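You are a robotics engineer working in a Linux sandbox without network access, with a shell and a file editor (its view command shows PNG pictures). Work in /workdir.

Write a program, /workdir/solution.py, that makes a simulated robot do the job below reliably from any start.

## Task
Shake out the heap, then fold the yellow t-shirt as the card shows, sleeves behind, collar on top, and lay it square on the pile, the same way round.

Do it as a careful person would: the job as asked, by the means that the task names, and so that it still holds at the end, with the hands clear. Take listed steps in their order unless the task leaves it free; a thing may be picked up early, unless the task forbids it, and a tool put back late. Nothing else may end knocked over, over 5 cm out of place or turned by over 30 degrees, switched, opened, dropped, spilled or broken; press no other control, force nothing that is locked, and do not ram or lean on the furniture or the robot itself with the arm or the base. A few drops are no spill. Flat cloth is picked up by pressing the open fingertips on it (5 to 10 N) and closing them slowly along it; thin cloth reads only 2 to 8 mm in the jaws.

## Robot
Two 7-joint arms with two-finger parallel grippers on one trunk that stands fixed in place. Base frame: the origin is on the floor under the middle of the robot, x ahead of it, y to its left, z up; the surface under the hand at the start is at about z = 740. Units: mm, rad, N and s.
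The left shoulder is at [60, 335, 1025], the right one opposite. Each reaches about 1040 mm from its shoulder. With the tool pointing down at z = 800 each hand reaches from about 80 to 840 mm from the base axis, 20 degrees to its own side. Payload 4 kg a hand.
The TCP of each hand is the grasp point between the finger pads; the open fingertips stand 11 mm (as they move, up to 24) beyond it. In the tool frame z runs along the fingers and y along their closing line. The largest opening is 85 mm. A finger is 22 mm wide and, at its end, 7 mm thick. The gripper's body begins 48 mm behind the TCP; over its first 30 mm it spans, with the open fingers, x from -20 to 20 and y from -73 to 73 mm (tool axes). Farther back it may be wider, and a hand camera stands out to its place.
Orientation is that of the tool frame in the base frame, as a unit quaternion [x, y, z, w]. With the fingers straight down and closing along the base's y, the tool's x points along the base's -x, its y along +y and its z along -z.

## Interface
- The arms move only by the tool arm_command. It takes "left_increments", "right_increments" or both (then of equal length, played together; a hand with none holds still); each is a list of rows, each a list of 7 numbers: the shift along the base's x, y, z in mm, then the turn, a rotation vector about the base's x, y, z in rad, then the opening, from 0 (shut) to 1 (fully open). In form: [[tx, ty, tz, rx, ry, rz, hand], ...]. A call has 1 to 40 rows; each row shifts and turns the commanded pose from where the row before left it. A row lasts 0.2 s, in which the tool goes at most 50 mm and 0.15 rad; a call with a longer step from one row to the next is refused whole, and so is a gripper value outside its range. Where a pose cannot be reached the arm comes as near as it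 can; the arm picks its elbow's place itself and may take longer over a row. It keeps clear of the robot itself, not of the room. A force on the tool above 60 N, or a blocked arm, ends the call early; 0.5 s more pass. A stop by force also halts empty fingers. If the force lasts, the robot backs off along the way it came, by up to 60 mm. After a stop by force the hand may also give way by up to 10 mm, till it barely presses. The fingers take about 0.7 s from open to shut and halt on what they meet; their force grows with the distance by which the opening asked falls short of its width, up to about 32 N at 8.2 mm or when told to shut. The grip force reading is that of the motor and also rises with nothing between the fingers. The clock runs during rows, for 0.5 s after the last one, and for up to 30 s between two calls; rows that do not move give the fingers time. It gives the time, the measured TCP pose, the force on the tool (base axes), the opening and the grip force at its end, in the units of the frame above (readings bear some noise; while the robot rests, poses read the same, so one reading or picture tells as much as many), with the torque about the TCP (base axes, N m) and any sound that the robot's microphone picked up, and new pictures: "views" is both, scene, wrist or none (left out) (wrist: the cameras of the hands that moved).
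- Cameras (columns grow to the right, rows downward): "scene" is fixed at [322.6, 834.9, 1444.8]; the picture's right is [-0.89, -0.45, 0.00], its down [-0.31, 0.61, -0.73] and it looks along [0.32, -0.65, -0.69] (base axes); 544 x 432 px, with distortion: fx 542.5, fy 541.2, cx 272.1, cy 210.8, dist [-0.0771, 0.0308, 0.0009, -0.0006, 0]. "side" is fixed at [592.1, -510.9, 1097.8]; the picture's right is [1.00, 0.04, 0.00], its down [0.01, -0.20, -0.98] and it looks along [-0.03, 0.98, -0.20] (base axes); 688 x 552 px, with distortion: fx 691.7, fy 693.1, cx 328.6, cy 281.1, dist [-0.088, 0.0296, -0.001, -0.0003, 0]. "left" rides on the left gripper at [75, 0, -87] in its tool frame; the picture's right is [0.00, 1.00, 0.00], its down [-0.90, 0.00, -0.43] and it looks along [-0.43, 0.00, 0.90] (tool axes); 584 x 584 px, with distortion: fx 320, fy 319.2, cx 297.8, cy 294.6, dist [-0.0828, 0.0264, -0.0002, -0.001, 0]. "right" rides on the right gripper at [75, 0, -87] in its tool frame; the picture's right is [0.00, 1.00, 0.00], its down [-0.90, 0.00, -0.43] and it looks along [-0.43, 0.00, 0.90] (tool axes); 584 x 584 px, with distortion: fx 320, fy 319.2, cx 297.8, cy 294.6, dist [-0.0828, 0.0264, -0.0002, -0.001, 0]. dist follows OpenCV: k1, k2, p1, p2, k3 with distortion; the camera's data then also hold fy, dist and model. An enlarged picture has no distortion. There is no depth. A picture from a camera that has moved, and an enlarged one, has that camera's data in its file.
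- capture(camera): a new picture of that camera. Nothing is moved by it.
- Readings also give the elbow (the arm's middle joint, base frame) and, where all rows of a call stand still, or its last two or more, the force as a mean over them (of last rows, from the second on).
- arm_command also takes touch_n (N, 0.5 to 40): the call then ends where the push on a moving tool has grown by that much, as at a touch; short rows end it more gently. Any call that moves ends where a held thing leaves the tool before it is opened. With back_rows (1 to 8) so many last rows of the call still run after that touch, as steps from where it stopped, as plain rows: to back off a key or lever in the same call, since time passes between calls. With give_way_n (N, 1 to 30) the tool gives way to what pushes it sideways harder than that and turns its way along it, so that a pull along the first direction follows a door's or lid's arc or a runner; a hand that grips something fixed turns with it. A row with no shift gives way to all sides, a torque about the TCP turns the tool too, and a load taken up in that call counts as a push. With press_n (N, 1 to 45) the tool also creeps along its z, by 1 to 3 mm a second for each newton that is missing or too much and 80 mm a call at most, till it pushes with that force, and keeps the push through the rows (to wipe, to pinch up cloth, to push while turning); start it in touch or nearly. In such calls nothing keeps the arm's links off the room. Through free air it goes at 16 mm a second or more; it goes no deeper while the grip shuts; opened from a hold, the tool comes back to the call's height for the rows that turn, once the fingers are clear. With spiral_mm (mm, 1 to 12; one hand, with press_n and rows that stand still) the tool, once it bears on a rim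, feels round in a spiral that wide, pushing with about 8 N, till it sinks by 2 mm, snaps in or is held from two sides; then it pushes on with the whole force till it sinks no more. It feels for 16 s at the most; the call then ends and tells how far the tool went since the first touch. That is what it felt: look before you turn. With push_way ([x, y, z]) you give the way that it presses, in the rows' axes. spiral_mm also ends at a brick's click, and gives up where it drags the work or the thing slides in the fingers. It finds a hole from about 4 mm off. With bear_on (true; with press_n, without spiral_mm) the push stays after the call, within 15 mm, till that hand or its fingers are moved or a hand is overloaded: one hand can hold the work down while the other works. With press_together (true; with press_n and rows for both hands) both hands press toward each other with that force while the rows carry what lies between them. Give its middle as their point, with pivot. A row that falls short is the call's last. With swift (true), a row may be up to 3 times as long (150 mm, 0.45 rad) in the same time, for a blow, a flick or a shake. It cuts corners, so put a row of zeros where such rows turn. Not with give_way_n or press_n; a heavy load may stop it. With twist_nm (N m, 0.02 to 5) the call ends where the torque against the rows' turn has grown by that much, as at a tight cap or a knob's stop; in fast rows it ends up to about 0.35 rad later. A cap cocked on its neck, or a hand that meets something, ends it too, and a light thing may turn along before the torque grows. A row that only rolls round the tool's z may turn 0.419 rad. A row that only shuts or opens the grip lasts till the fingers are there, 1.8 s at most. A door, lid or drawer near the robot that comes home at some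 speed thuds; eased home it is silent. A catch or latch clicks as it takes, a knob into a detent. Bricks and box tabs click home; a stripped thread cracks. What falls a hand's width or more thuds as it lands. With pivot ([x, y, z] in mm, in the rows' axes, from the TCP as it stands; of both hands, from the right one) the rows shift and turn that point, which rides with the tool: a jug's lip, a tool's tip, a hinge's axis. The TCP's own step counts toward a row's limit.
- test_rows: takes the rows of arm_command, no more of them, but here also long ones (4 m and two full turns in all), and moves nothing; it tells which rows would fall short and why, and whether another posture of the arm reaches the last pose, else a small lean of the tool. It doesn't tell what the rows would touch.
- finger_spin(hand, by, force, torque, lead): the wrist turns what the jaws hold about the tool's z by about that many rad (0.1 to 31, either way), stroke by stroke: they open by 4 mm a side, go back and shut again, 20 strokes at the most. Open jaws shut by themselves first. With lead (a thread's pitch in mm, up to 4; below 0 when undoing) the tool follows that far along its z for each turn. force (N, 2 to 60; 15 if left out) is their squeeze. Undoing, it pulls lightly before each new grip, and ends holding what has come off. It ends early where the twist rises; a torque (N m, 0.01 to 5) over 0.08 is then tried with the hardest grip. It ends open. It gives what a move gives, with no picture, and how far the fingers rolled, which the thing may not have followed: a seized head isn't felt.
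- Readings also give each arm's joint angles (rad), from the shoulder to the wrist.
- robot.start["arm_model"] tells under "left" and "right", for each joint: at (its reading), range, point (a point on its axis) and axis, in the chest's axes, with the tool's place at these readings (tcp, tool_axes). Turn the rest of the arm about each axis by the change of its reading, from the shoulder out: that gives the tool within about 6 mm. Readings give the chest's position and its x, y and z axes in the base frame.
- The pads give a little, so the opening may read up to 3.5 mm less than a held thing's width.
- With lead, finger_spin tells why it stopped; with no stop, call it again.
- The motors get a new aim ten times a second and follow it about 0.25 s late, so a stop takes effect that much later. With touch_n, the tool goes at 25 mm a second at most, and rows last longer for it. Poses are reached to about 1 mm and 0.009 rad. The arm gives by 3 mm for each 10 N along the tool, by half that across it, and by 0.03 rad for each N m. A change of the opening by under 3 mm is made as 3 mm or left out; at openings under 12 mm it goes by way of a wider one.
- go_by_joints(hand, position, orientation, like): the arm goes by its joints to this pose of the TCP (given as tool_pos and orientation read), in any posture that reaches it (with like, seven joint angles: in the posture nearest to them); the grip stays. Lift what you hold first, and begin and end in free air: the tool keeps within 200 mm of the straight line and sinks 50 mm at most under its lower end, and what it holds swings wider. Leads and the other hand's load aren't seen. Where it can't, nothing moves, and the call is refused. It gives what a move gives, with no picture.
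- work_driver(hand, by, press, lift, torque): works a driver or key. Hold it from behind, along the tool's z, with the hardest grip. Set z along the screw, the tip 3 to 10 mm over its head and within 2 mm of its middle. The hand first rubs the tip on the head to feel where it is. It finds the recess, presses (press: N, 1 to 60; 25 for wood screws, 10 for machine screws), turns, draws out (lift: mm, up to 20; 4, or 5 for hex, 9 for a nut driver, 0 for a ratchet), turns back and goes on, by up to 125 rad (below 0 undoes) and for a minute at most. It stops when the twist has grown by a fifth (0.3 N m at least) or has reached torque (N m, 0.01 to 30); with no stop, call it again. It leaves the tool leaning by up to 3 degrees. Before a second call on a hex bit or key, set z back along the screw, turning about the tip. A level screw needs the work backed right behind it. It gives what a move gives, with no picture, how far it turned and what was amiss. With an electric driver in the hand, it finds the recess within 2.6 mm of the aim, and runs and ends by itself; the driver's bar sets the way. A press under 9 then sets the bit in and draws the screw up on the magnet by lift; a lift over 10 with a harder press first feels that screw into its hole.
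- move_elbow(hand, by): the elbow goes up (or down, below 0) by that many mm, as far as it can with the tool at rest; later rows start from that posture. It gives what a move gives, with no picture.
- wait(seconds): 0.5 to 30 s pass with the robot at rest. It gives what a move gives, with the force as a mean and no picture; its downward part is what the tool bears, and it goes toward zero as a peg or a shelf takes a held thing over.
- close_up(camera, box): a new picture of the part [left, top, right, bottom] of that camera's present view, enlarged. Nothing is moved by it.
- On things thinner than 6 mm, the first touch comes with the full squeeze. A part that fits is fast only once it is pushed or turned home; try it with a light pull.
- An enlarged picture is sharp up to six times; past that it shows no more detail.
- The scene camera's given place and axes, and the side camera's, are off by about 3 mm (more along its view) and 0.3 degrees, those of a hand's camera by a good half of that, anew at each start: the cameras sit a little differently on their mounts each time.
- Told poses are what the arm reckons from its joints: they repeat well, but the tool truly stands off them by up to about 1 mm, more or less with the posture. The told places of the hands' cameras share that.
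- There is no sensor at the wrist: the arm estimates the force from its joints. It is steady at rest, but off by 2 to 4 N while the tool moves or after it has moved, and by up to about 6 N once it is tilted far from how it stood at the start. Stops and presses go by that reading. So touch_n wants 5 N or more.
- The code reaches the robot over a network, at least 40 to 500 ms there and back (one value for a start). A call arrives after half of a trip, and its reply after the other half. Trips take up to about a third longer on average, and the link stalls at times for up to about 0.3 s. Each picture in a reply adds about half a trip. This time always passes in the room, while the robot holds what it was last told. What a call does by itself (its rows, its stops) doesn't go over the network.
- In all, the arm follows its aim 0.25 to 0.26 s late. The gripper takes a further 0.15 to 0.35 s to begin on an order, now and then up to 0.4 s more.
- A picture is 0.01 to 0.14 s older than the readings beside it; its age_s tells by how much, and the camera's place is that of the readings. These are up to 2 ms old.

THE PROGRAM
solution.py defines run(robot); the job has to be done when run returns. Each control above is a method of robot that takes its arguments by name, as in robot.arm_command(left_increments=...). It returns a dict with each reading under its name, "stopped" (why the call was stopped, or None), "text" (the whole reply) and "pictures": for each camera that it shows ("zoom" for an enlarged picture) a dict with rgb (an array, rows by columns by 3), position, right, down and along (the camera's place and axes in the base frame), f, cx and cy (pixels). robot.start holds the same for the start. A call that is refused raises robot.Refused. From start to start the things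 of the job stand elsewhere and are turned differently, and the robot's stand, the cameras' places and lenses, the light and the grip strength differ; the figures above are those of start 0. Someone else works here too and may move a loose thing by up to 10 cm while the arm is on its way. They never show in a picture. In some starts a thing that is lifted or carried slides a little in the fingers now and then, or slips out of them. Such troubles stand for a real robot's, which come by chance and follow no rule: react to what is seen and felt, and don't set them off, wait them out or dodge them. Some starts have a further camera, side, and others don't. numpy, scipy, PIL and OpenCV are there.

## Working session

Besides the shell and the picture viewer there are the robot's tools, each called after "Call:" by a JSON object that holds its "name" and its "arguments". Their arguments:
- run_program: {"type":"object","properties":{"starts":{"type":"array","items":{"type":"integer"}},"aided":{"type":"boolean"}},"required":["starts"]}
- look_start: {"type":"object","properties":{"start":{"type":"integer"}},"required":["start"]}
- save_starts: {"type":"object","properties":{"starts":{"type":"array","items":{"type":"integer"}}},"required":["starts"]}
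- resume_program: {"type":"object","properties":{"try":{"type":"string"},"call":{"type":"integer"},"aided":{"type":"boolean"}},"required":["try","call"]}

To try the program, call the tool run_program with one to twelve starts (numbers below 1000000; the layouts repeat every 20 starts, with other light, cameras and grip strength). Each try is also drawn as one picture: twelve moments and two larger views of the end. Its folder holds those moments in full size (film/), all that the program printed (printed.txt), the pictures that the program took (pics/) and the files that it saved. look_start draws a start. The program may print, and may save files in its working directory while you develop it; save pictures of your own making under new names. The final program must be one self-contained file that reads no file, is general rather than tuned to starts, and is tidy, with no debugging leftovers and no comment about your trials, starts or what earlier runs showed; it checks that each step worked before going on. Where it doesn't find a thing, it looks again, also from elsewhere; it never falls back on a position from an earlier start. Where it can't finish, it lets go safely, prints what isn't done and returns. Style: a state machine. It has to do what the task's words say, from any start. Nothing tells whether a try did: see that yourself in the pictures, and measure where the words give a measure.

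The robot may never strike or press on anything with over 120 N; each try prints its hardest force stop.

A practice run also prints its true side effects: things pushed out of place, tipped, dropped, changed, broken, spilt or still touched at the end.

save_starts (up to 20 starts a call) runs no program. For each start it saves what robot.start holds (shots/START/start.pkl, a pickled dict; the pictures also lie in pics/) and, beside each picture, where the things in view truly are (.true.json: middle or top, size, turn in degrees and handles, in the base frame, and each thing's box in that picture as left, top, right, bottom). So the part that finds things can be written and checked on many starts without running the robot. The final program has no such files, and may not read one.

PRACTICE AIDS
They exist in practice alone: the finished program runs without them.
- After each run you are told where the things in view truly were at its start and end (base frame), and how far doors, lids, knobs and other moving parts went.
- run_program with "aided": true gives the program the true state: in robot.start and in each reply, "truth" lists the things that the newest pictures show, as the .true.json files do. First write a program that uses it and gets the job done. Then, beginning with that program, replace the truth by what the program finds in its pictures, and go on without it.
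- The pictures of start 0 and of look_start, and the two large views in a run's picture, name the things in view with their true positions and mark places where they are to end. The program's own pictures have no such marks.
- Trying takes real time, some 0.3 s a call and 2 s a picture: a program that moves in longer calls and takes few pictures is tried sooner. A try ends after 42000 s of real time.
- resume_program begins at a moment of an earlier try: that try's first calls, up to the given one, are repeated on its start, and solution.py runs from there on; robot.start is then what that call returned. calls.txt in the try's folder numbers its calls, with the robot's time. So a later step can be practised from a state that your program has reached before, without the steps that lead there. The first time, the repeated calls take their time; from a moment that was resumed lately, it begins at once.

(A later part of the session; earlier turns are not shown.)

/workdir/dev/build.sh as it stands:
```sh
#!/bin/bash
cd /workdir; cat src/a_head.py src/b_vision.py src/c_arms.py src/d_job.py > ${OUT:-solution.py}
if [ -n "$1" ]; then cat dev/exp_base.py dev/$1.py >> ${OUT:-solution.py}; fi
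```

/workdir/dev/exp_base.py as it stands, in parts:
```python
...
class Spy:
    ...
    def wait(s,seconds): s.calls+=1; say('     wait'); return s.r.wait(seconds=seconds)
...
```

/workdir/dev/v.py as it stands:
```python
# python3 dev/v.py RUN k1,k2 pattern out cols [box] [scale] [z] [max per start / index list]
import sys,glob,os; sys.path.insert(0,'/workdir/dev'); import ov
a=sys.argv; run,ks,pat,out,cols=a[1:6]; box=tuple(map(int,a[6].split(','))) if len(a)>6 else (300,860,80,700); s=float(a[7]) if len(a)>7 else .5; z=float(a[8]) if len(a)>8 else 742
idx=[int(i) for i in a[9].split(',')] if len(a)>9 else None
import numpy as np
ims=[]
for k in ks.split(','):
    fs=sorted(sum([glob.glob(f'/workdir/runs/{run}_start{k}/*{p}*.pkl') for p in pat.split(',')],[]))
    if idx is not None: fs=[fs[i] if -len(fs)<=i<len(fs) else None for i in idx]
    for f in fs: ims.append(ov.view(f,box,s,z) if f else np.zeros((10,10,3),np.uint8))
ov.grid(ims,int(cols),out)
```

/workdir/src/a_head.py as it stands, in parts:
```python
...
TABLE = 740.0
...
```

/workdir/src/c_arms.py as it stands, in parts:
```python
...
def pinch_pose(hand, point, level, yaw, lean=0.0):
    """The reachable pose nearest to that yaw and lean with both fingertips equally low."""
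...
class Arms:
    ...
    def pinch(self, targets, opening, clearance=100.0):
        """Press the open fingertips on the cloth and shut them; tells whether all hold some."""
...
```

View /workdir/out/a.png

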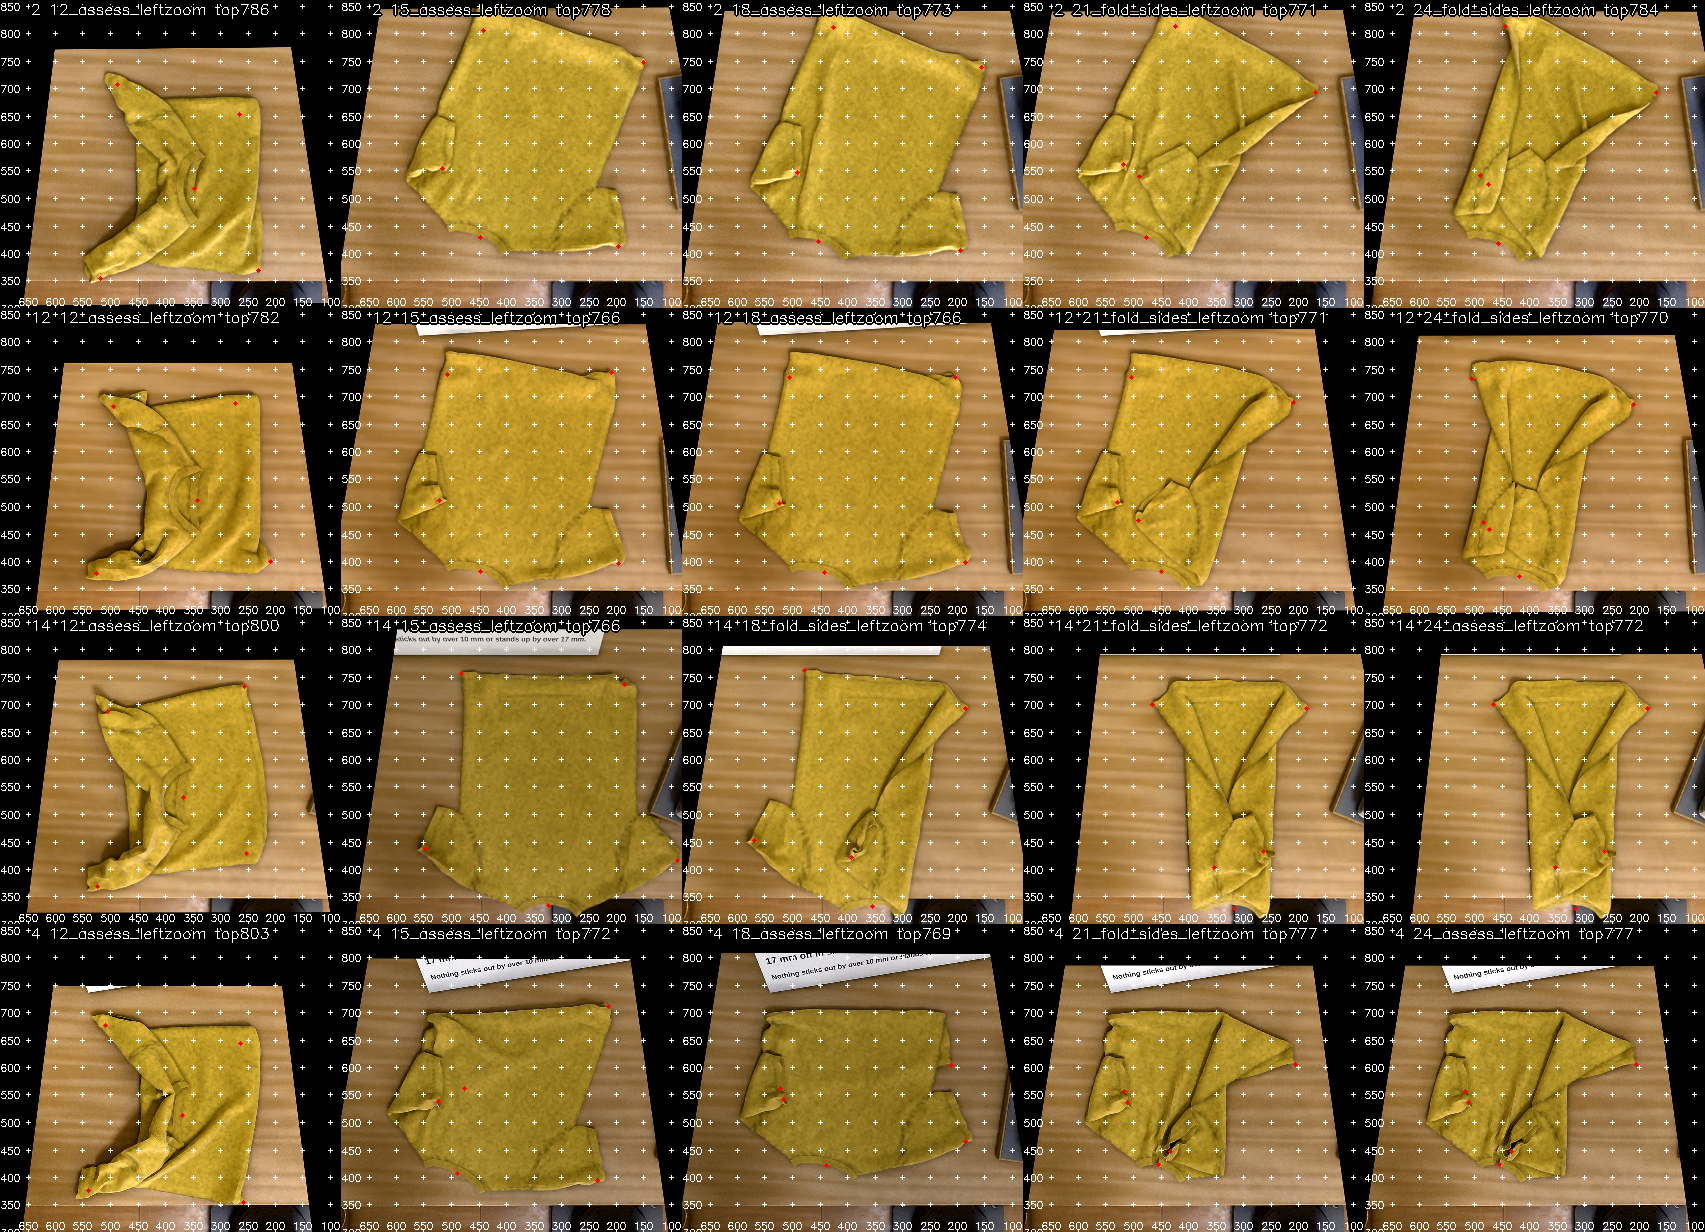

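View /workdir/out/b.png

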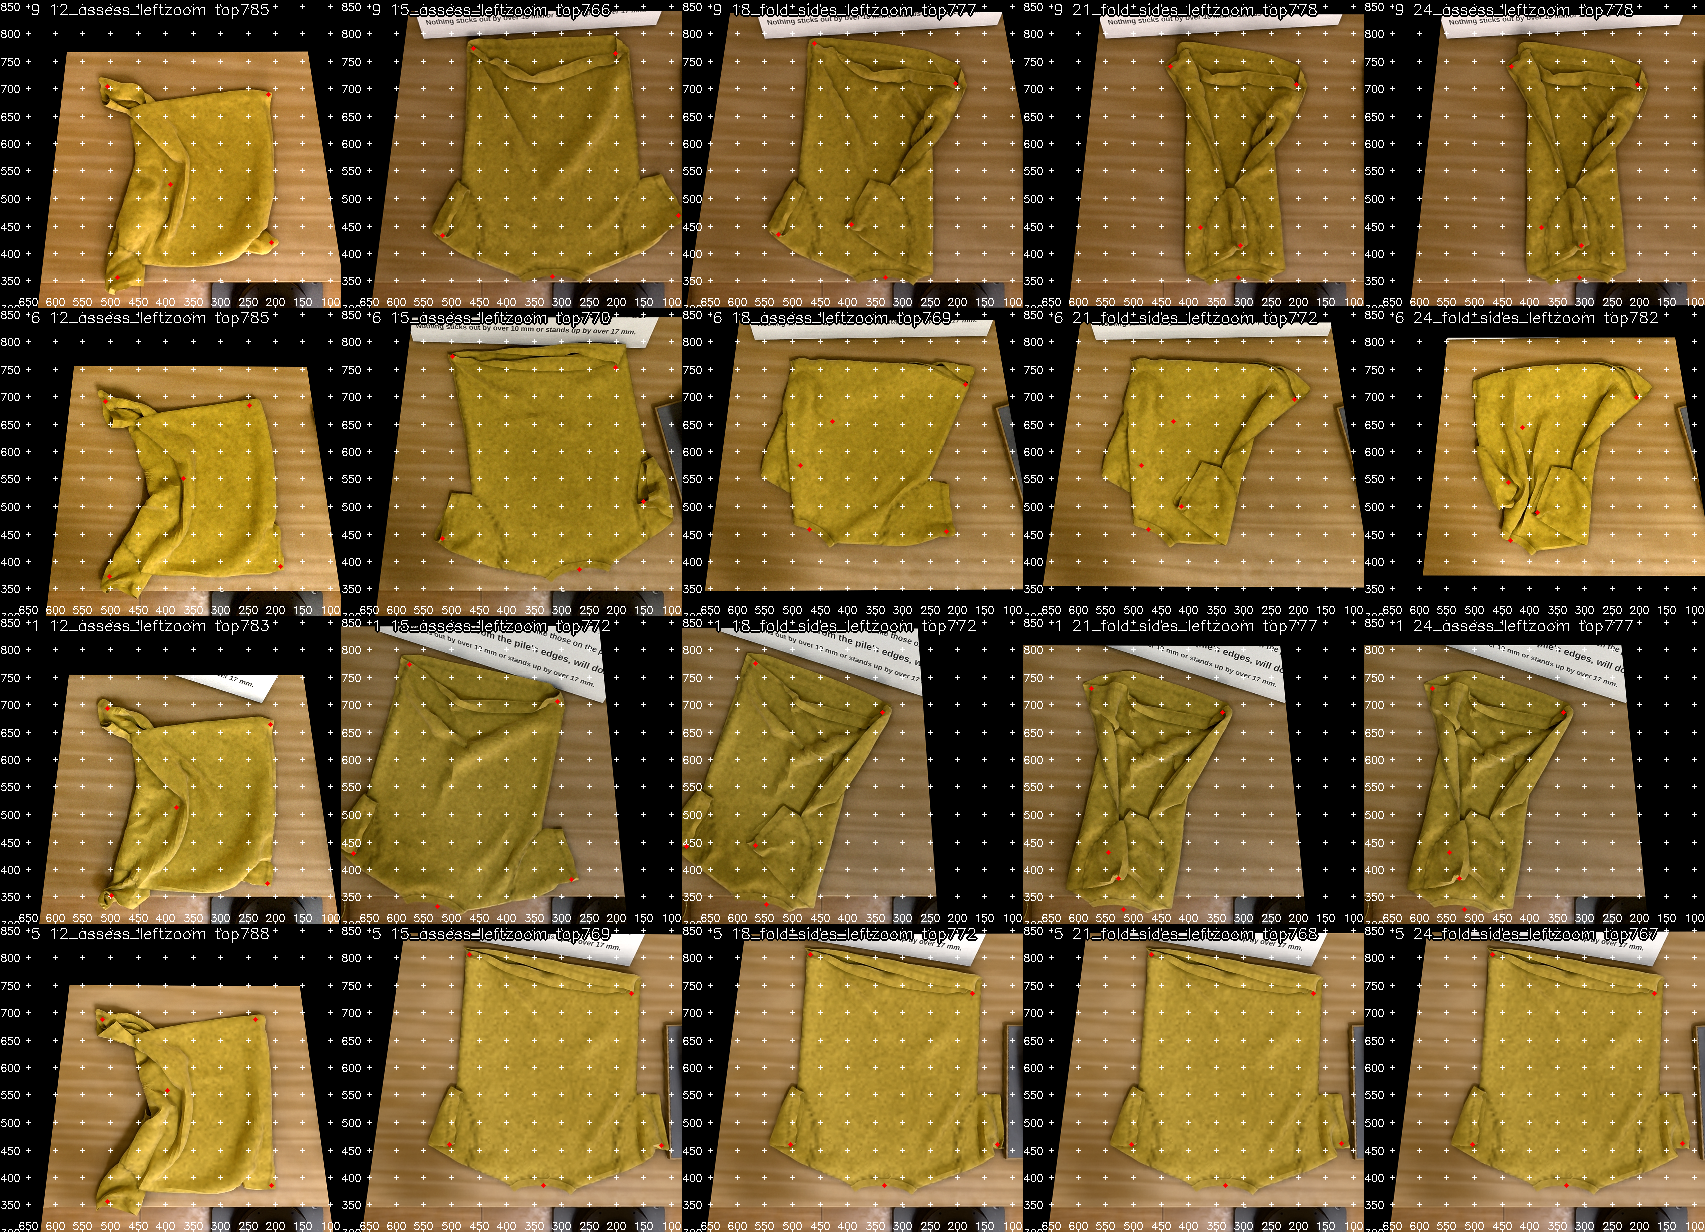

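```bash
cd /workdir && python3 dev/ov.py 004 12,9 flat_zoom,sleeve-1_zoom,side1_zoom,sleeve1_zoom,side2_zoom out/a.png 5 300,860,80,700 .55; python3 dev/ov.py 004 2,14,8,0,16 flat_zoom,side1_zoom,side2_zoom,packet_zoom out/c.png 5 300,860,80,700 .55; python3 - <<'EOF'
import cv2,numpy as np
a=cv2.imread('/workdir/out/a.png');c=cv2.imread('/workdir/out/c.png'); cv2.imwrite('/workdir/out/a.png',np.vstack([a,c[:c.shape[0]*3//4]]))
EOF
grep -v "truth\|survey" runs/006_start14/log.txt | cut -c1-200 | head -42
```

```text
14 {'SIDE_SKEW': 0, 'SIDE_OVER': 40, 'HEM_GRIP': (26, 7), 'STRIP_GRIP': (28, 8), 'PACKET_GRIP': (60, 20)}
     pile ([577, -6], -20.1, 219, 184) 787.7 edge 347.0 place ([757, 329], -4.0)
[assess.look] #11 t=15 real=72 l:[491, 389, 1200] F[-2, -2, 2] w85.2 g0 r:[411, -120, 1059] F[0, 1, 2] w85.2 g0
     assess SHAKE hem None face_up False top None laid None
[shake.pinch] #15 t=21 real=132 l:[507, 517, 746] F[0, -1, 1] w50.4 g0 r:[613, 338, 753] F[0, -2, 2] w50.4 g0
[shake.pinch] #16 t=25 real=412 l:[506, 516, 746] F[-3, 0, 8] w4.4 g44 r:[612, 339, 749] F[-2, -3, 7] w2.3 g44
[shake] #17 t=28 real=609 l:[519, 515, 1127] F[0, -1, 0] w4.4 g44 r:[519, 245, 1124] F[-2, 0, 1] w2.3 g44
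[shake] #18 t=29 real=659 l:[520, 532, 1126] F[0, -1, -1] w4.4 g44 r:[520, 227, 1124] F[0, 1, 0] w2.3 g43
[shake] #19 t=30 real=709 l:[520, 549, 1126] F[1, -3, 0] w4.4 g44 r:[520, 210, 1125] F[0, 0, 1] w2.3 g44
[shake] #20 t=31 real=762 l:[520, 566, 1126] F[0, -2, 0] w4.4 g44 r:[520, 192, 1124] F[0, 1, 1] w2.3 g44
[shake] #21 t=32 real=817 l:[520, 585, 1126] F[-1, -3, -1] w4.4 g44 r:[520, 176, 1125] F[0, 2, 2] w2.3 g44
[shake.shake_between] #22 t=35 real=974 l:[520, 572, 1127] F[0, -1, 0] w4.4 g44 r:[520, 188, 1125] F[0, 1, 0] w2.3 g44
[shake] #23 t=41 real=1293 l:[690, 501, 776] F[-1, 0, 1] w4.0 g44 r:[380, 498, 775] F[1, 0, 1] w2.3 g43
[shake.let_go] #24 t=44 real=1375 l:[690, 501, 875] F[0, -1, 0] w60.1 g0 r:[380, 500, 875] F[1, -1, 2] w60.5 g0
[assess.look] #25 t=49 real=1394 l:[492, 391, 1195] F[-1, 0, 2] w85.2 g0 r:[410, -120, 1055] F[1, 2, 2] w85.2 g0
     assess SPREAD hem ([578, 225], -83.1) face_up False top None laid None
[spread.pinch] #29 t=54 real=1438 l:[716, 260, 745] F[-1, -2, -1] w26.0 g0 r:[438, 232, 746] F[1, 0, 3] w26.0 g0
[spread.pinch] #30 t=60 real=1779 l:[718, 261, 744] F[-3, 0, 7] w2.0 g44 r:[438, 233, 745] F[0, 0, 7] w4.4 g7
[spread] #31 t=65 real=1947 l:[478, 507, 1213] F[-1, -1, 0] w2.0 g44 r:[480, 228, 1216] F[-1, 1, 1] w4.0 g5
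[spread.shake_between] #32 t=69 real=2033 l:[479, 507, 1214] F[0, -2, 0] w2.0 g44 r:[480, 229, 1217] F[0, -1, 0] w4.0 g5
[spread] #33 t=73 real=2149 l:[745, 467, 751] F[-2, -1, 1] w1.6 g44 r:[726, 189, 754] F[-1, 1, 1] w4.0 g6
[spread.let_go] #34 t=76 real=2200 l:[745, 467, 851] F[-1, -1, 1] w25.6 g0 r:[727, 189, 853] F[-2, 1, 0] w26.0 g0
[assess.look] #35 t=80 real=2215 l:[490, 388, 1194] F[-2, 0, 1] w85.2 g0 r:[410, -122, 1057] F[-1, 0, 1] w84.8 g0
     assess FOLD_SIDES hem ([754, 322], -0.2) face_up False top ([317, 329], -1.3) laid [317.99969893 359.82176124]
     side -1 92.0 top ([317, 329], -1.3) [[-142, -209, -245, -208, -163, -160, -160, -159, -158, -157], [133, 197, 234, 217, 161, 160, 159, 158, 158, 160]]
[fold_sides.fold_side.pinch] #39 t=85 real=2262 l:[420, 89, 745] F[-2, -1, 5] w31.6 g0
[fold_sides.fold_side.pinch] #40 t=88 real=2390 l:[421, 90, 745] F[-1, 1, 7] w2.0 g44
[fold_sides.fold_side] #41 t=91 real=2518 l:[427, 370, 755] F[-1, -2, 2] w2.0 g44
[fold_sides.fold_side.let_go] #42 t=94 real=2615 l:[428, 398, 856] F[0, -2, 1] w32.0 g0
[fold_sides.look] #43 t=96 real=2625 l:[490, 389, 1198] F[0, -1, 2] w85.2 g0 r:[410, -122, 1057] F[0, 2, 2] w84.8 g0
     side 1 102.0 top ([318, 354], -5.3) [[-62, -64, -67, -72, -75, -78, -81, -84, -116, -130], [149, 203, 238, 219, 166, 165, 162, 161, 160, 162]]
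[fold_sides.fold_side.pinch] #47 t=102 real=2679 l:[458, 570, 747] F[0, -2, -1] w31.6 g0
[fold_sides.fold_side.pinch] #48 t=104 real=2761 l:[459, 569, 744] F[-1, -4, 7] w2.9 g44
[fold_sides.fold_side] #49 t=108 real=2861 l:[435, 328, 754] F[0, 1, 0] w2.9 g43
[fold_sides.fold_side.let_go] #50 t=110 real=2939 l:[432, 300, 854] F[-1, 1, -2] w32.0 g0
[fold_sides.look] #51 t=113 real=2960 l:[491, 390, 1195] F[0, 0, -1] w85.2 g0 r:[409, -123, 1056] F[0, 1, 1] w84.8 g0
[put_down] #55 t=117 real=2978 l:[490, 391, 1195] F[0, -1, -2] w40.4 g0 r:[409, -123, 1056] F[0, 1, 1] w40.4 g0
[assess.look] #56 t=119 real=2983 l:[490, 391, 1195] F[0, 0, -2] w85.2 g0 r:[409, -123, 1056] F[0, 1, 1] w85.2 g0
     assess SHAKE hem None face_up False top ([318, 354], -5.3) laid [317.99969893 359.82176124]
[shake.pinch] #60 t=124 real=3012 l:[722, 419, 742] F[0, -2, 3] w50.4 g1 r:[330, 267, 742] F[1, 2, 2] w50.4 g0
[shake.pinch] #61 t=131 real=3230 l:[723, 419, 745] F[0, -1, 7] w4.4 g13 r:[330, 268, 740] F[-1, -1, 8] w4.0 g17
[shake] #62 t=134 real=3310 l:[519, 580, 1125] F[0, -2, 0] w4.4 g11 r:[519, 178, 1125] F[-1, 2, 1] w4.0 g17
```

View /workdir/out/a.png

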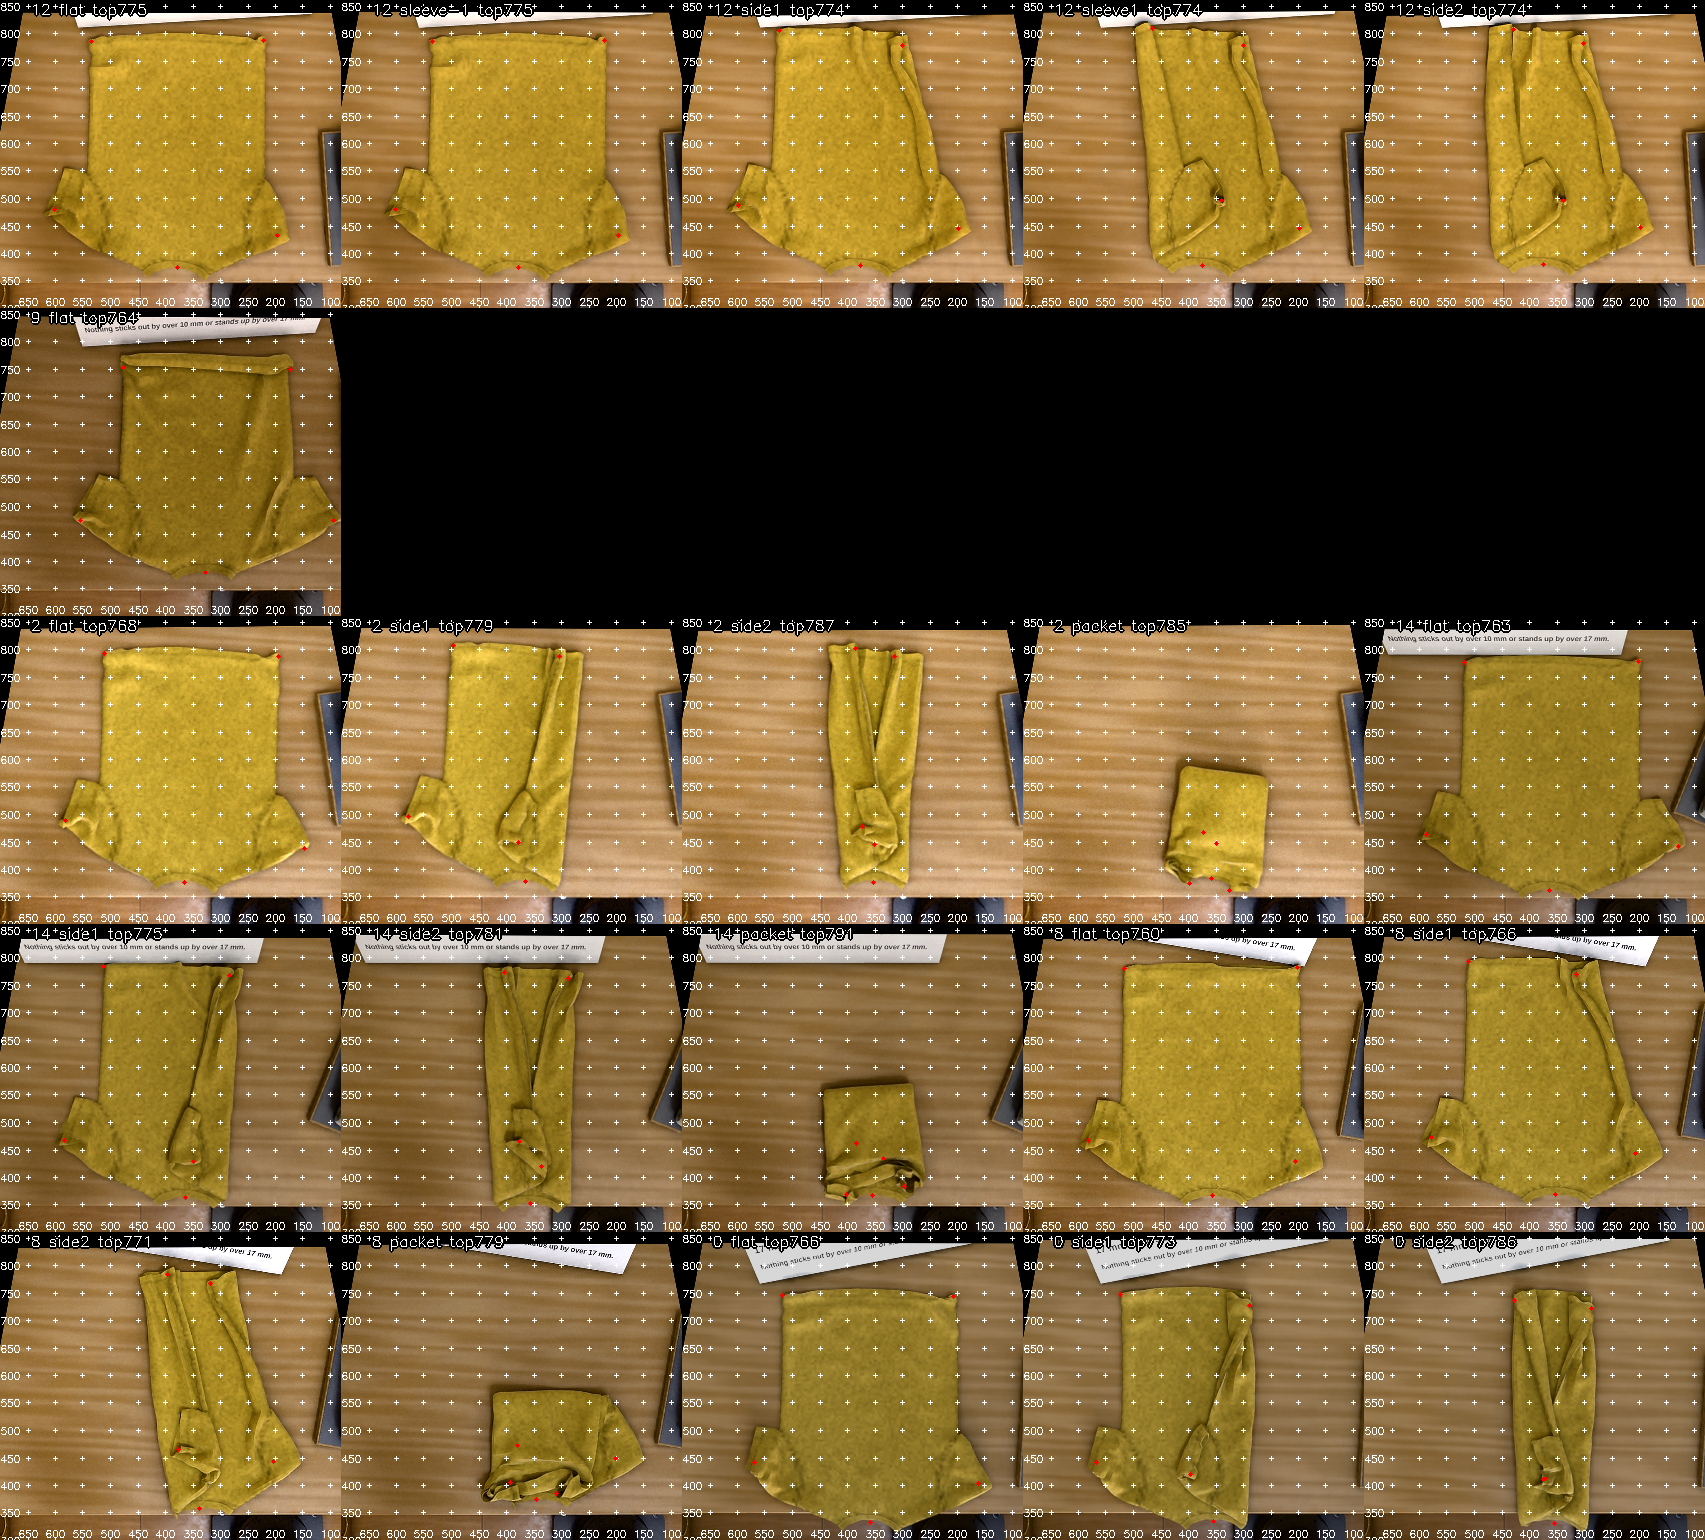

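```bash
cd /workdir && which gcc g++ cc clang tcc rustc; python3 -c "import numba" ; python3 -c "import mujoco"; cat > dev/exp_t.py <<'EOF'
def run(robot):
    t0=time.time(); r=Spy(robot); r.start=robot.wait(seconds=.5); a=Arms(r)
    a.pinch({'left':pinch_pose('left',np.array([507.,517]),TABLE,120)},50,135); t1=time.time()
    print('clock',time.strftime('%H:%M:%S',time.gmtime(t0)),'took',round(t1-t0),'sim',a.reading['time_s']-r.start['time_s'])
EOF
dev/build.sh exp_t; sed -n 9,17p runs/006_start14/calls.txt
```

```text
9 11.7 s capture
10 12.0 s close_up
11 14.8 s arm_command
12 15.0 s capture
13 15.4 s capture
14 15.7 s close_up
15 20.9 s arm_command
16 25.2 s arm_command
17 28.0 s arm_command
which: no gcc in (/usr/local/sbin:/usr/local/bin:/usr/sbin:/usr/bin:/sbin:/bin)
which: no g++ in (/usr/local/sbin:/usr/local/bin:/usr/sbin:/usr/bin:/sbin:/bin)
which: no cc in (/usr/local/sbin:/usr/local/bin:/usr/sbin:/usr/bin:/sbin:/bin)
which: no clang in (/usr/local/sbin:/usr/local/bin:/usr/sbin:/usr/bin:/sbin:/bin)
which: no tcc in (/usr/local/sbin:/usr/local/bin:/usr/sbin:/usr/bin:/sbin:/bin)
which: no rustc in (/usr/local/sbin:/usr/local/bin:/usr/sbin:/usr/bin:/sbin:/bin)
Traceback (most recent call last):
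  File "<string>", line 1, in <module>
    import numba
ModuleNotFoundError: No module named 'numba'
```

Call:
{"name": "resume_program", "arguments": {"try": "006_start14", "call": 11}}

```text
start 14: the program ran to its end; ended at 25 s after 3 calls; force stops 0; side effects: child tee is still touched; picture: runs/007_start14/film.png
truly, at the start (base frame, mm): small yellow t-shirt middle [569.0, 439.0, 772.0], its own corners (two of the hem, then the upper outer ends) [[490.0, 435.0, 741.0], [562.0, 444.0, 741.0], [618.0, 341.0, 741.0], [514.0, 516.0, 741.0]], the middle of its top edge [653.0, 417.0, 745.0], 20% lying open; small folded blue t-shirt middle [575.0, -8.0, 785.0], turned -110.0 degrees; small folded cream t-shirt middle [569.0, -12.0, 764.0], turned -113.0 degrees; shirt pile board middle [572.0, -12.0, 747.0], turned -112.0 degrees
truly, at the end (base frame, mm): small yellow t-shirt middle [569.0, 440.0, 772.0], its own corners (two of the hem, then the upper outer ends) [[490.0, 436.0, 741.0], [562.0, 444.0, 741.0], [618.0, 341.0, 741.0], [509.0, 513.0, 753.0]], the middle of its top edge [653.0, 417.0, 745.0], 19% lying open; small folded blue t-shirt middle [575.0, -8.0, 785.0], turned -110.0 degrees; small folded cream t-shirt middle [569.0, -12.0, 764.0], turned -113.0 degrees; t-shirt folding card middle [885.0, 447.0, 873.0], turned -90.0 degrees; shirt pile board middle [572.0, -12.0, 747.0], turned -112.0 degrees
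clock 14:27:36 took 101 sim 8.600000000000001
```

Call:
{"name": "resume_program", "arguments": {"try": "006_start2", "call": 11}}

```text
start 2: the program ran to its end; ended at 25 s after 3 calls; force stops 0; side effects: child tee is still touched; picture: runs/008_start2/film.png
truly, at the start (base frame, mm): small yellow t-shirt middle [569.0, 439.0, 772.0], its own corners (two of the hem, then the upper outer ends) [[490.0, 434.0, 741.0], [562.0, 443.0, 741.0], [618.0, 341.0, 741.0], [514.0, 516.0, 741.0]], the middle of its top edge [653.0, 417.0, 745.0], 20% lying open; small folded blue t-shirt middle [613.0, -4.0, 785.0], turned -80.0 degrees; small folded cream t-shirt middle [615.0, -6.0, 764.0], turned -83.0 degrees; shirt pile board middle [613.0, -9.0, 747.0], turned -82.0 degrees
truly, at the end (base frame, mm): small yellow t-shirt middle [569.0, 440.0, 772.0], its own corners (two of the hem, then the upper outer ends) [[490.0, 435.0, 741.0], [562.0, 444.0, 741.0], [618.0, 341.0, 741.0], [510.0, 513.0, 752.0]], the middle of its top edge [653.0, 417.0, 745.0], 19% lying open; small folded blue t-shirt middle [613.0, -4.0, 785.0], turned -80.0 degrees; small folded cream t-shirt middle [615.0, -6.0, 764.0], turned -83.0 degrees; shirt pile board middle [613.0, -9.0, 747.0], turned -82.0 degrees; t-shirt folding card middle [945.0, 442.0, 873.0], turned -91.0 degrees
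clock 14:33:47 took 166 sim 9.299999999999999
```

```bash
cd /workdir; ls runs | tail -4; cat runs/00[78]*/log.txt
```

```text
006_start8
006_start9
007_start14
008_start2
[pinch] #1 t=21 real=79 l:[506, 517, 747] F[0, 0, 1] w50.4 g0
[pinch] #2 t=25 real=158 l:[507, 516, 746] F[-3, -1, 7] w4.8 g43
[pinch] #1 t=21 real=111 l:[506, 516, 746] F[2, 0, 2] w50.4 g0
[pinch] #2 t=25 real=240 l:[507, 517, 746] F[-1, 1, 6] w4.4 g40
```

```bash
cd /workdir && python3 dev/v.py 006 8,7,16,19 leftzoom out/a.png 4 300,860,80,750 .55 742 0,1,2,3; for k in 8 7 16 19; do echo "== $k"; grep -v "truth\|survey\|\[shake\] \|look\]" runs/006_start$k/log.txt | cut -c1-190 | head -19; done
```

```text
== 8
8 {'SIDE_SKEW': 32, 'TIP_GRIP': (38, 14), 'SIDE_LEAN': 0, 'SIDE_RELEASE': (10, 34), 'HEM_RELEASE': (16, 36), 'PILE_LEAN': 10}
     pile ([574, -8], -8.3, 217, 192) 793.2 edge 346.0 place ([781, 328], -10.0)
     assess SHAKE hem None face_up False top None laid None
[shake.pinch] #15 t=20 real=141 l:[500, 524, 747] F[-1, 3, 2] w38.4 g0 r:[615, 334, 753] F[0, 0, -1] w38.4 g0
[shake.pinch] #16 t=24 real=326 l:[503, 525, 744] F[-1, 4, 7] w2.5 g40 r:[615, 335, 749] F[-4, -1, 7] w2.0 g40
[shake.shake_between] #21 t=33 real=745 l:[518, 560, 1125] F[-2, 1, 0] w2.5 g40 r:[519, 199, 1122] F[-1, -1, -1] w2.0 g40
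[shake.let_go] #23 t=42 real=1076 l:[688, 499, 876] F[-1, 3, -1] w60.5 g0 r:[381, 498, 872] F[0, -1, -1] w59.9 g0
     assess SPREAD hem ([542, 221], -91.9) face_up False top None laid None
[spread.pinch] #28 t=50 real=1141 l:[689, 341, 744] F[-2, 1, 1] w32.5 g0 r:[399, 242, 745] F[0, -1, 7] w32.5 g0
[spread.pinch] #29 t=57 real=1511 l:[691, 340, 744] F[-1, 0, 7] w3.1 g5 r:[399, 243, 746] F[0, 0, 7] w3.6 g40
[spread] #30 t=62 real=1756 l:[479, 525, 1214] F[-1, 0, -1] w2.0 g40 r:[480, 213, 1214] F[-1, -1, -2] w3.1 g39
[spread.shake_between] #31 t=66 real=1882 l:[478, 526, 1213] F[0, 3, 0] w2.0 g40 r:[480, 213, 1215] F[-1, 0, -1] w3.1 g40
[spread] #32 t=70 real=2007 l:[781, 484, 751] F[-4, 1, 1] w2.0 g40 r:[729, 178, 752] F[0, 0, 1] w3.1 g39
[spread.let_go] #33 t=73 real=2072 l:[781, 485, 851] F[0, 2, 0] w31.9 g0 r:[728, 177, 850] F[-2, 0, 0] w32.5 g0
     assess SPREAD hem ([770, 315], -8.7) face_up False top None laid [348.00703001 404.02014987]
[spread.pinch] #38 t=81 real=2122 l:[783, 459, 748] F[-1, 2, 5] w31.6 g0 r:[650, 185, 747] F[0, 0, 1] w32.5 g0
[spread.pinch] #39 t=84 real=2206 l:[783, 459, 747] F[-2, 1, 7] w3.1 g40 r:[649, 188, 745] F[-4, 0, 7] w0.0 g32
[put_down] #40 t=86 real=2318 r:[649, 186, 894] F[-1, 0, -1] w40.0 g0
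[put_down.lay_loose.let_go] #41 t=90 real=2411 l:[782, 459, 841] F[0, 2, 2] w50.1 g0
== 7
7 {'SIDE_SKEW': 8, 'SLEEVE_TOWARD': 40, 'TIP_GRIP': (38, 14), 'PILE_DIP': 0, 'PILE_LEAN': 45}
     pile ([608, 2], 24.4, 219, 185) 786.7 edge 345.0 place ([750, 438], -18.0)
     assess SHAKE hem None face_up False top None laid None
[shake.pinch] #15 t=19 real=108 l:[501, 524, 747] F[1, 0, 2] w37.6 g0 r:[612, 334, 754] F[0, -2, 0] w38.4 g0
[shake.pinch] #16 t=22 real=258 l:[504, 525, 744] F[1, 0, 8] w2.4 g41 r:[614, 335, 749] F[-1, -3, 7] w2.0 g41
[shake.shake_between] #22 t=32 real=719 l:[517, 584, 1127] F[0, 2, 1] w2.4 g40 r:[519, 173, 1122] F[0, 0, 1] w2.0 g42
[shake.let_go] #24 t=41 real=1001 l:[675, 499, 877] F[1, -2, 0] w60.4 g0 r:[366, 500, 872] F[0, -2, 0] w60.4 g0
     assess SPREAD hem ([522, 224], -90.1) face_up False top None laid None
[spread.pinch] #29 t=49 real=1064 l:[664, 353, 745] F[1, -1, 1] w32.0 g0 r:[388, 222, 743] F[0, 0, 6] w32.0 g0
[spread.pinch] #30 t=52 real=1186 l:[665, 353, 744] F[1, 1, 7] w3.2 g40 r:[388, 225, 744] F[0, 2, 7] w2.4 g41
[spread] #31 t=56 real=1363 l:[478, 523, 1216] F[0, 1, 0] w2.8 g41 r:[480, 215, 1215] F[0, -1, 0] w2.4 g41
[spread.shake_between] #32 t=59 real=1487 l:[479, 522, 1214] F[0, 0, 2] w3.2 g41 r:[479, 214, 1217] F[0, -1, 0] w2.4 g41
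[spread] #33 t=64 real=1675 l:[770, 591, 752] F[-1, 0, 1] w2.8 g41 r:[678, 298, 753] F[0, 0, 1] w2.4 g41
[spread.let_go] #34 t=67 real=1765 l:[770, 591, 852] F[0, 0, 1] w32.0 g0 r:[678, 298, 852] F[0, -1, 0] w32.4 g0
     assess SPREAD hem ([570, 684], 106.9) face_up False top None laid [331.31202538 573.80342069]
[put_down] #39 t=74 real=1802 l:[490, 390, 1195] F[0, 0, 0] w39.6 g0 r:[410, -124, 1055] F[2, 0, 0] w40.0 g0
     assess SPREAD hem ([569, 684], 106.9) face_up False top None laid None
[put_down] #44 t=78 real=1825 l:[490, 390, 1195] F[0, 1, 0] w40.4 g0 r:[410, -124, 1055] F[2, 0, 0] w39.6 g0
== 16
16 {'SIDE_SKEW': 16, 'SLEEVE_TOWARD': 40, 'SIDE_LEAN': 15, 'SIDE_RELEASE': (12, 32), 'HEM_RELEASE': (30, 30), 'KEEP_ASKEW': 0, 'PRESS': 5}
     pile ([590, 1], -7.7, 218, 182) 786.7 edge 349.0 place ([795, 380], 0.0)
     assess SHAKE hem None face_up False top None laid None
[shake.pinch] #15 t=20 real=123 l:[523, 521, 746] F[0, -1, 1] w50.5 g0 r:[628, 341, 754] F[-2, 1, 3] w50.5 g0
[shake.pinch] #16 t=23 real=315 l:[524, 521, 746] F[0, 0, 5] w2.9 g44 r:[627, 342, 751] F[-4, -1, 5] w2.9 g45
[shake.shake_between] #23 t=34 real=906 l:[519, 585, 1128] F[0, -2, 1] w2.9 g45 r:[520, 173, 1126] F[-1, -1, 0] w2.9 g45
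[shake.let_go] #25 t=43 real=1278 l:[690, 499, 877] F[0, -2, 3] w60.0 g0 r:[380, 500, 876] F[0, 0, 2] w60.3 g0
     assess SPREAD hem ([555, 204], -90.0) face_up True top None laid None
[spread.pinch] #30 t=53 real=1327 l:[433, 252, 899] F[1, 0, 1] w32.5 g0 r:[641, 275, 878] F[-1, -1, 1] w31.9 g0
     ! off left 153 0.02 [421, 224, 749, 0, 0, 0] [0.077, 0.316, -0.168, 1.929, 0.075, 0.88, -0.284]
     ! off right 150 0.08 [683, 349, 754, 40, 31, 26] [1.016, 1.016, 0.464, 0.937, -0.469, 0.646, 0.075]
     > left hand out of reach, approached as far as the arm can: row 11 (row 11: the arm would meet the other arm; short by 4.0 mm and 0.0 rad)
     wait
[put_down] #32 t=56 real=1343 l:[433, 251, 900] F[1, 0, 1] w40.3 g0 r:[642, 276, 899] F[0, -3, 1] w40.0 g0
     assess SPREAD hem ([555, 205], -90.0) face_up True top None laid None
[spread.pinch] #37 t=65 real=1388 l:[433, 251, 902] F[1, 0, 1] w31.6 g0 r:[642, 278, 880] F[-1, -2, 0] w31.6 g0
     ! off left 156 0.02 [421, 224, 749, 0, 0, 0] [0.086, 0.312, -0.155, 1.92, 0.066, 0.895, -0.276]
     ! off right 150 0.07 [683, 349, 754, 40, 31, 26] [1.025, 1.011, 0.473, 0.951, -0.483, 0.627, 0.087]
     > left hand out of reach, approached as far as the arm can: row 11 (row 11: the arm would meet the other arm; short by 5.0 mm and 0.0 rad)
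== 19
19 {'SIDE_SKEW': 16, 'SIDE_OVER': 25, 'TIP_GRIP': (38, 14), 'SPREAD_RELEASE': (4, 30), 'PRESS': 9}
     pile ([552, -4], -6.5, 218, 183) 787.4 edge 347.0 place ([695, 370], 0.0)
     assess SHAKE hem None face_up False top None laid None
[shake.pinch] #15 t=26 real=169 l:[518, 527, 748] F[0, -2, 5] w38.0 g0 r:[628, 332, 753] F[0, 0, -2] w38.0 g0
[shake.pinch] #16 t=30 real=362 l:[518, 526, 744] F[-2, -1, 8] w2.7 g39 r:[629, 335, 750] F[-5, -1, 9] w1.9 g39
     ! off right 13 0.01 [520, 239, 1130, 90, 16, 20] [0.993, 0.738, 0.349, 0.593, -0.279, 1.388, 0.761]
     ! off right 12 0.01 [520, 222, 1130, 90, 15, 19] [0.976, 0.733, 0.347, 0.581, -0.272, 1.44, 0.775]
     ! off right 12 0.01 [520, 204, 1130, 90, 14, 17] [0.956, 0.73, 0.342, 0.572, -0.269, 1.489, 0.791]
     ! off right 11 0.01 [520, 187, 1130, 90, 13, 15] [0.946, 0.714, 0.344, 0.585, -0.258, 1.518, 0.799]
     ! off right 11 0.01 [520, 175, 1130, 90, 13, 14] [0.935, 0.705, 0.344, 0.6, -0.253, 1.531, 0.813]
[shake.shake_between] #22 t=42 real=912 l:[519, 586, 1126] F[-1, -2, 2] w2.7 g39 r:[520, 172, 1118] F[-2, 1, -2] w1.9 g38
     ! off right 12 0.01 [520, 175, 1130, 90, 13, 14] [0.946, 0.707, 0.37, 0.6, -0.271, 1.534, 0.822]
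     ! off right 11 0.01 [369, 500, 780, 90, 9, 35] [1.267, 1.257, 0.278, 0.707, -0.517, 0.606, 0.634]
[shake.let_go] #24 t=52 real=1274 l:[678, 501, 875] F[-1, -2, 2] w60.0 g0 r:[368, 498, 867] F[-1, 0, -2] w60.8 g0
     ! off right 13 0.01 [369, 500, 880, 90, 9, 35] [1.271, 1.147, 0.309, 0.634, -0.464, 0.785, 0.56]
     ! off right 13 0.01 [410, -120, 1060, 30, 9, 5] [1.222, 0.11, 0.782, 1.712, -0.101, 1.185, 0.098]
     assess SPREAD hem ([536, 202], -88.5) face_up True top None laid None
[spread.pinch] #29 t=63 real=1374 l:[401, 227, 746] F[-1, -3, 3] w31.5 g0 r:[666, 342, 750] F[-4, -1, 8] w31.9 g1
[spread.pinch] #30 t=70 real=1678 l:[401, 228, 744] F[-1, -1, 9] w4.6 g6 r:[664, 345, 750] F[-2, 3, 9] w4.6 g6
```

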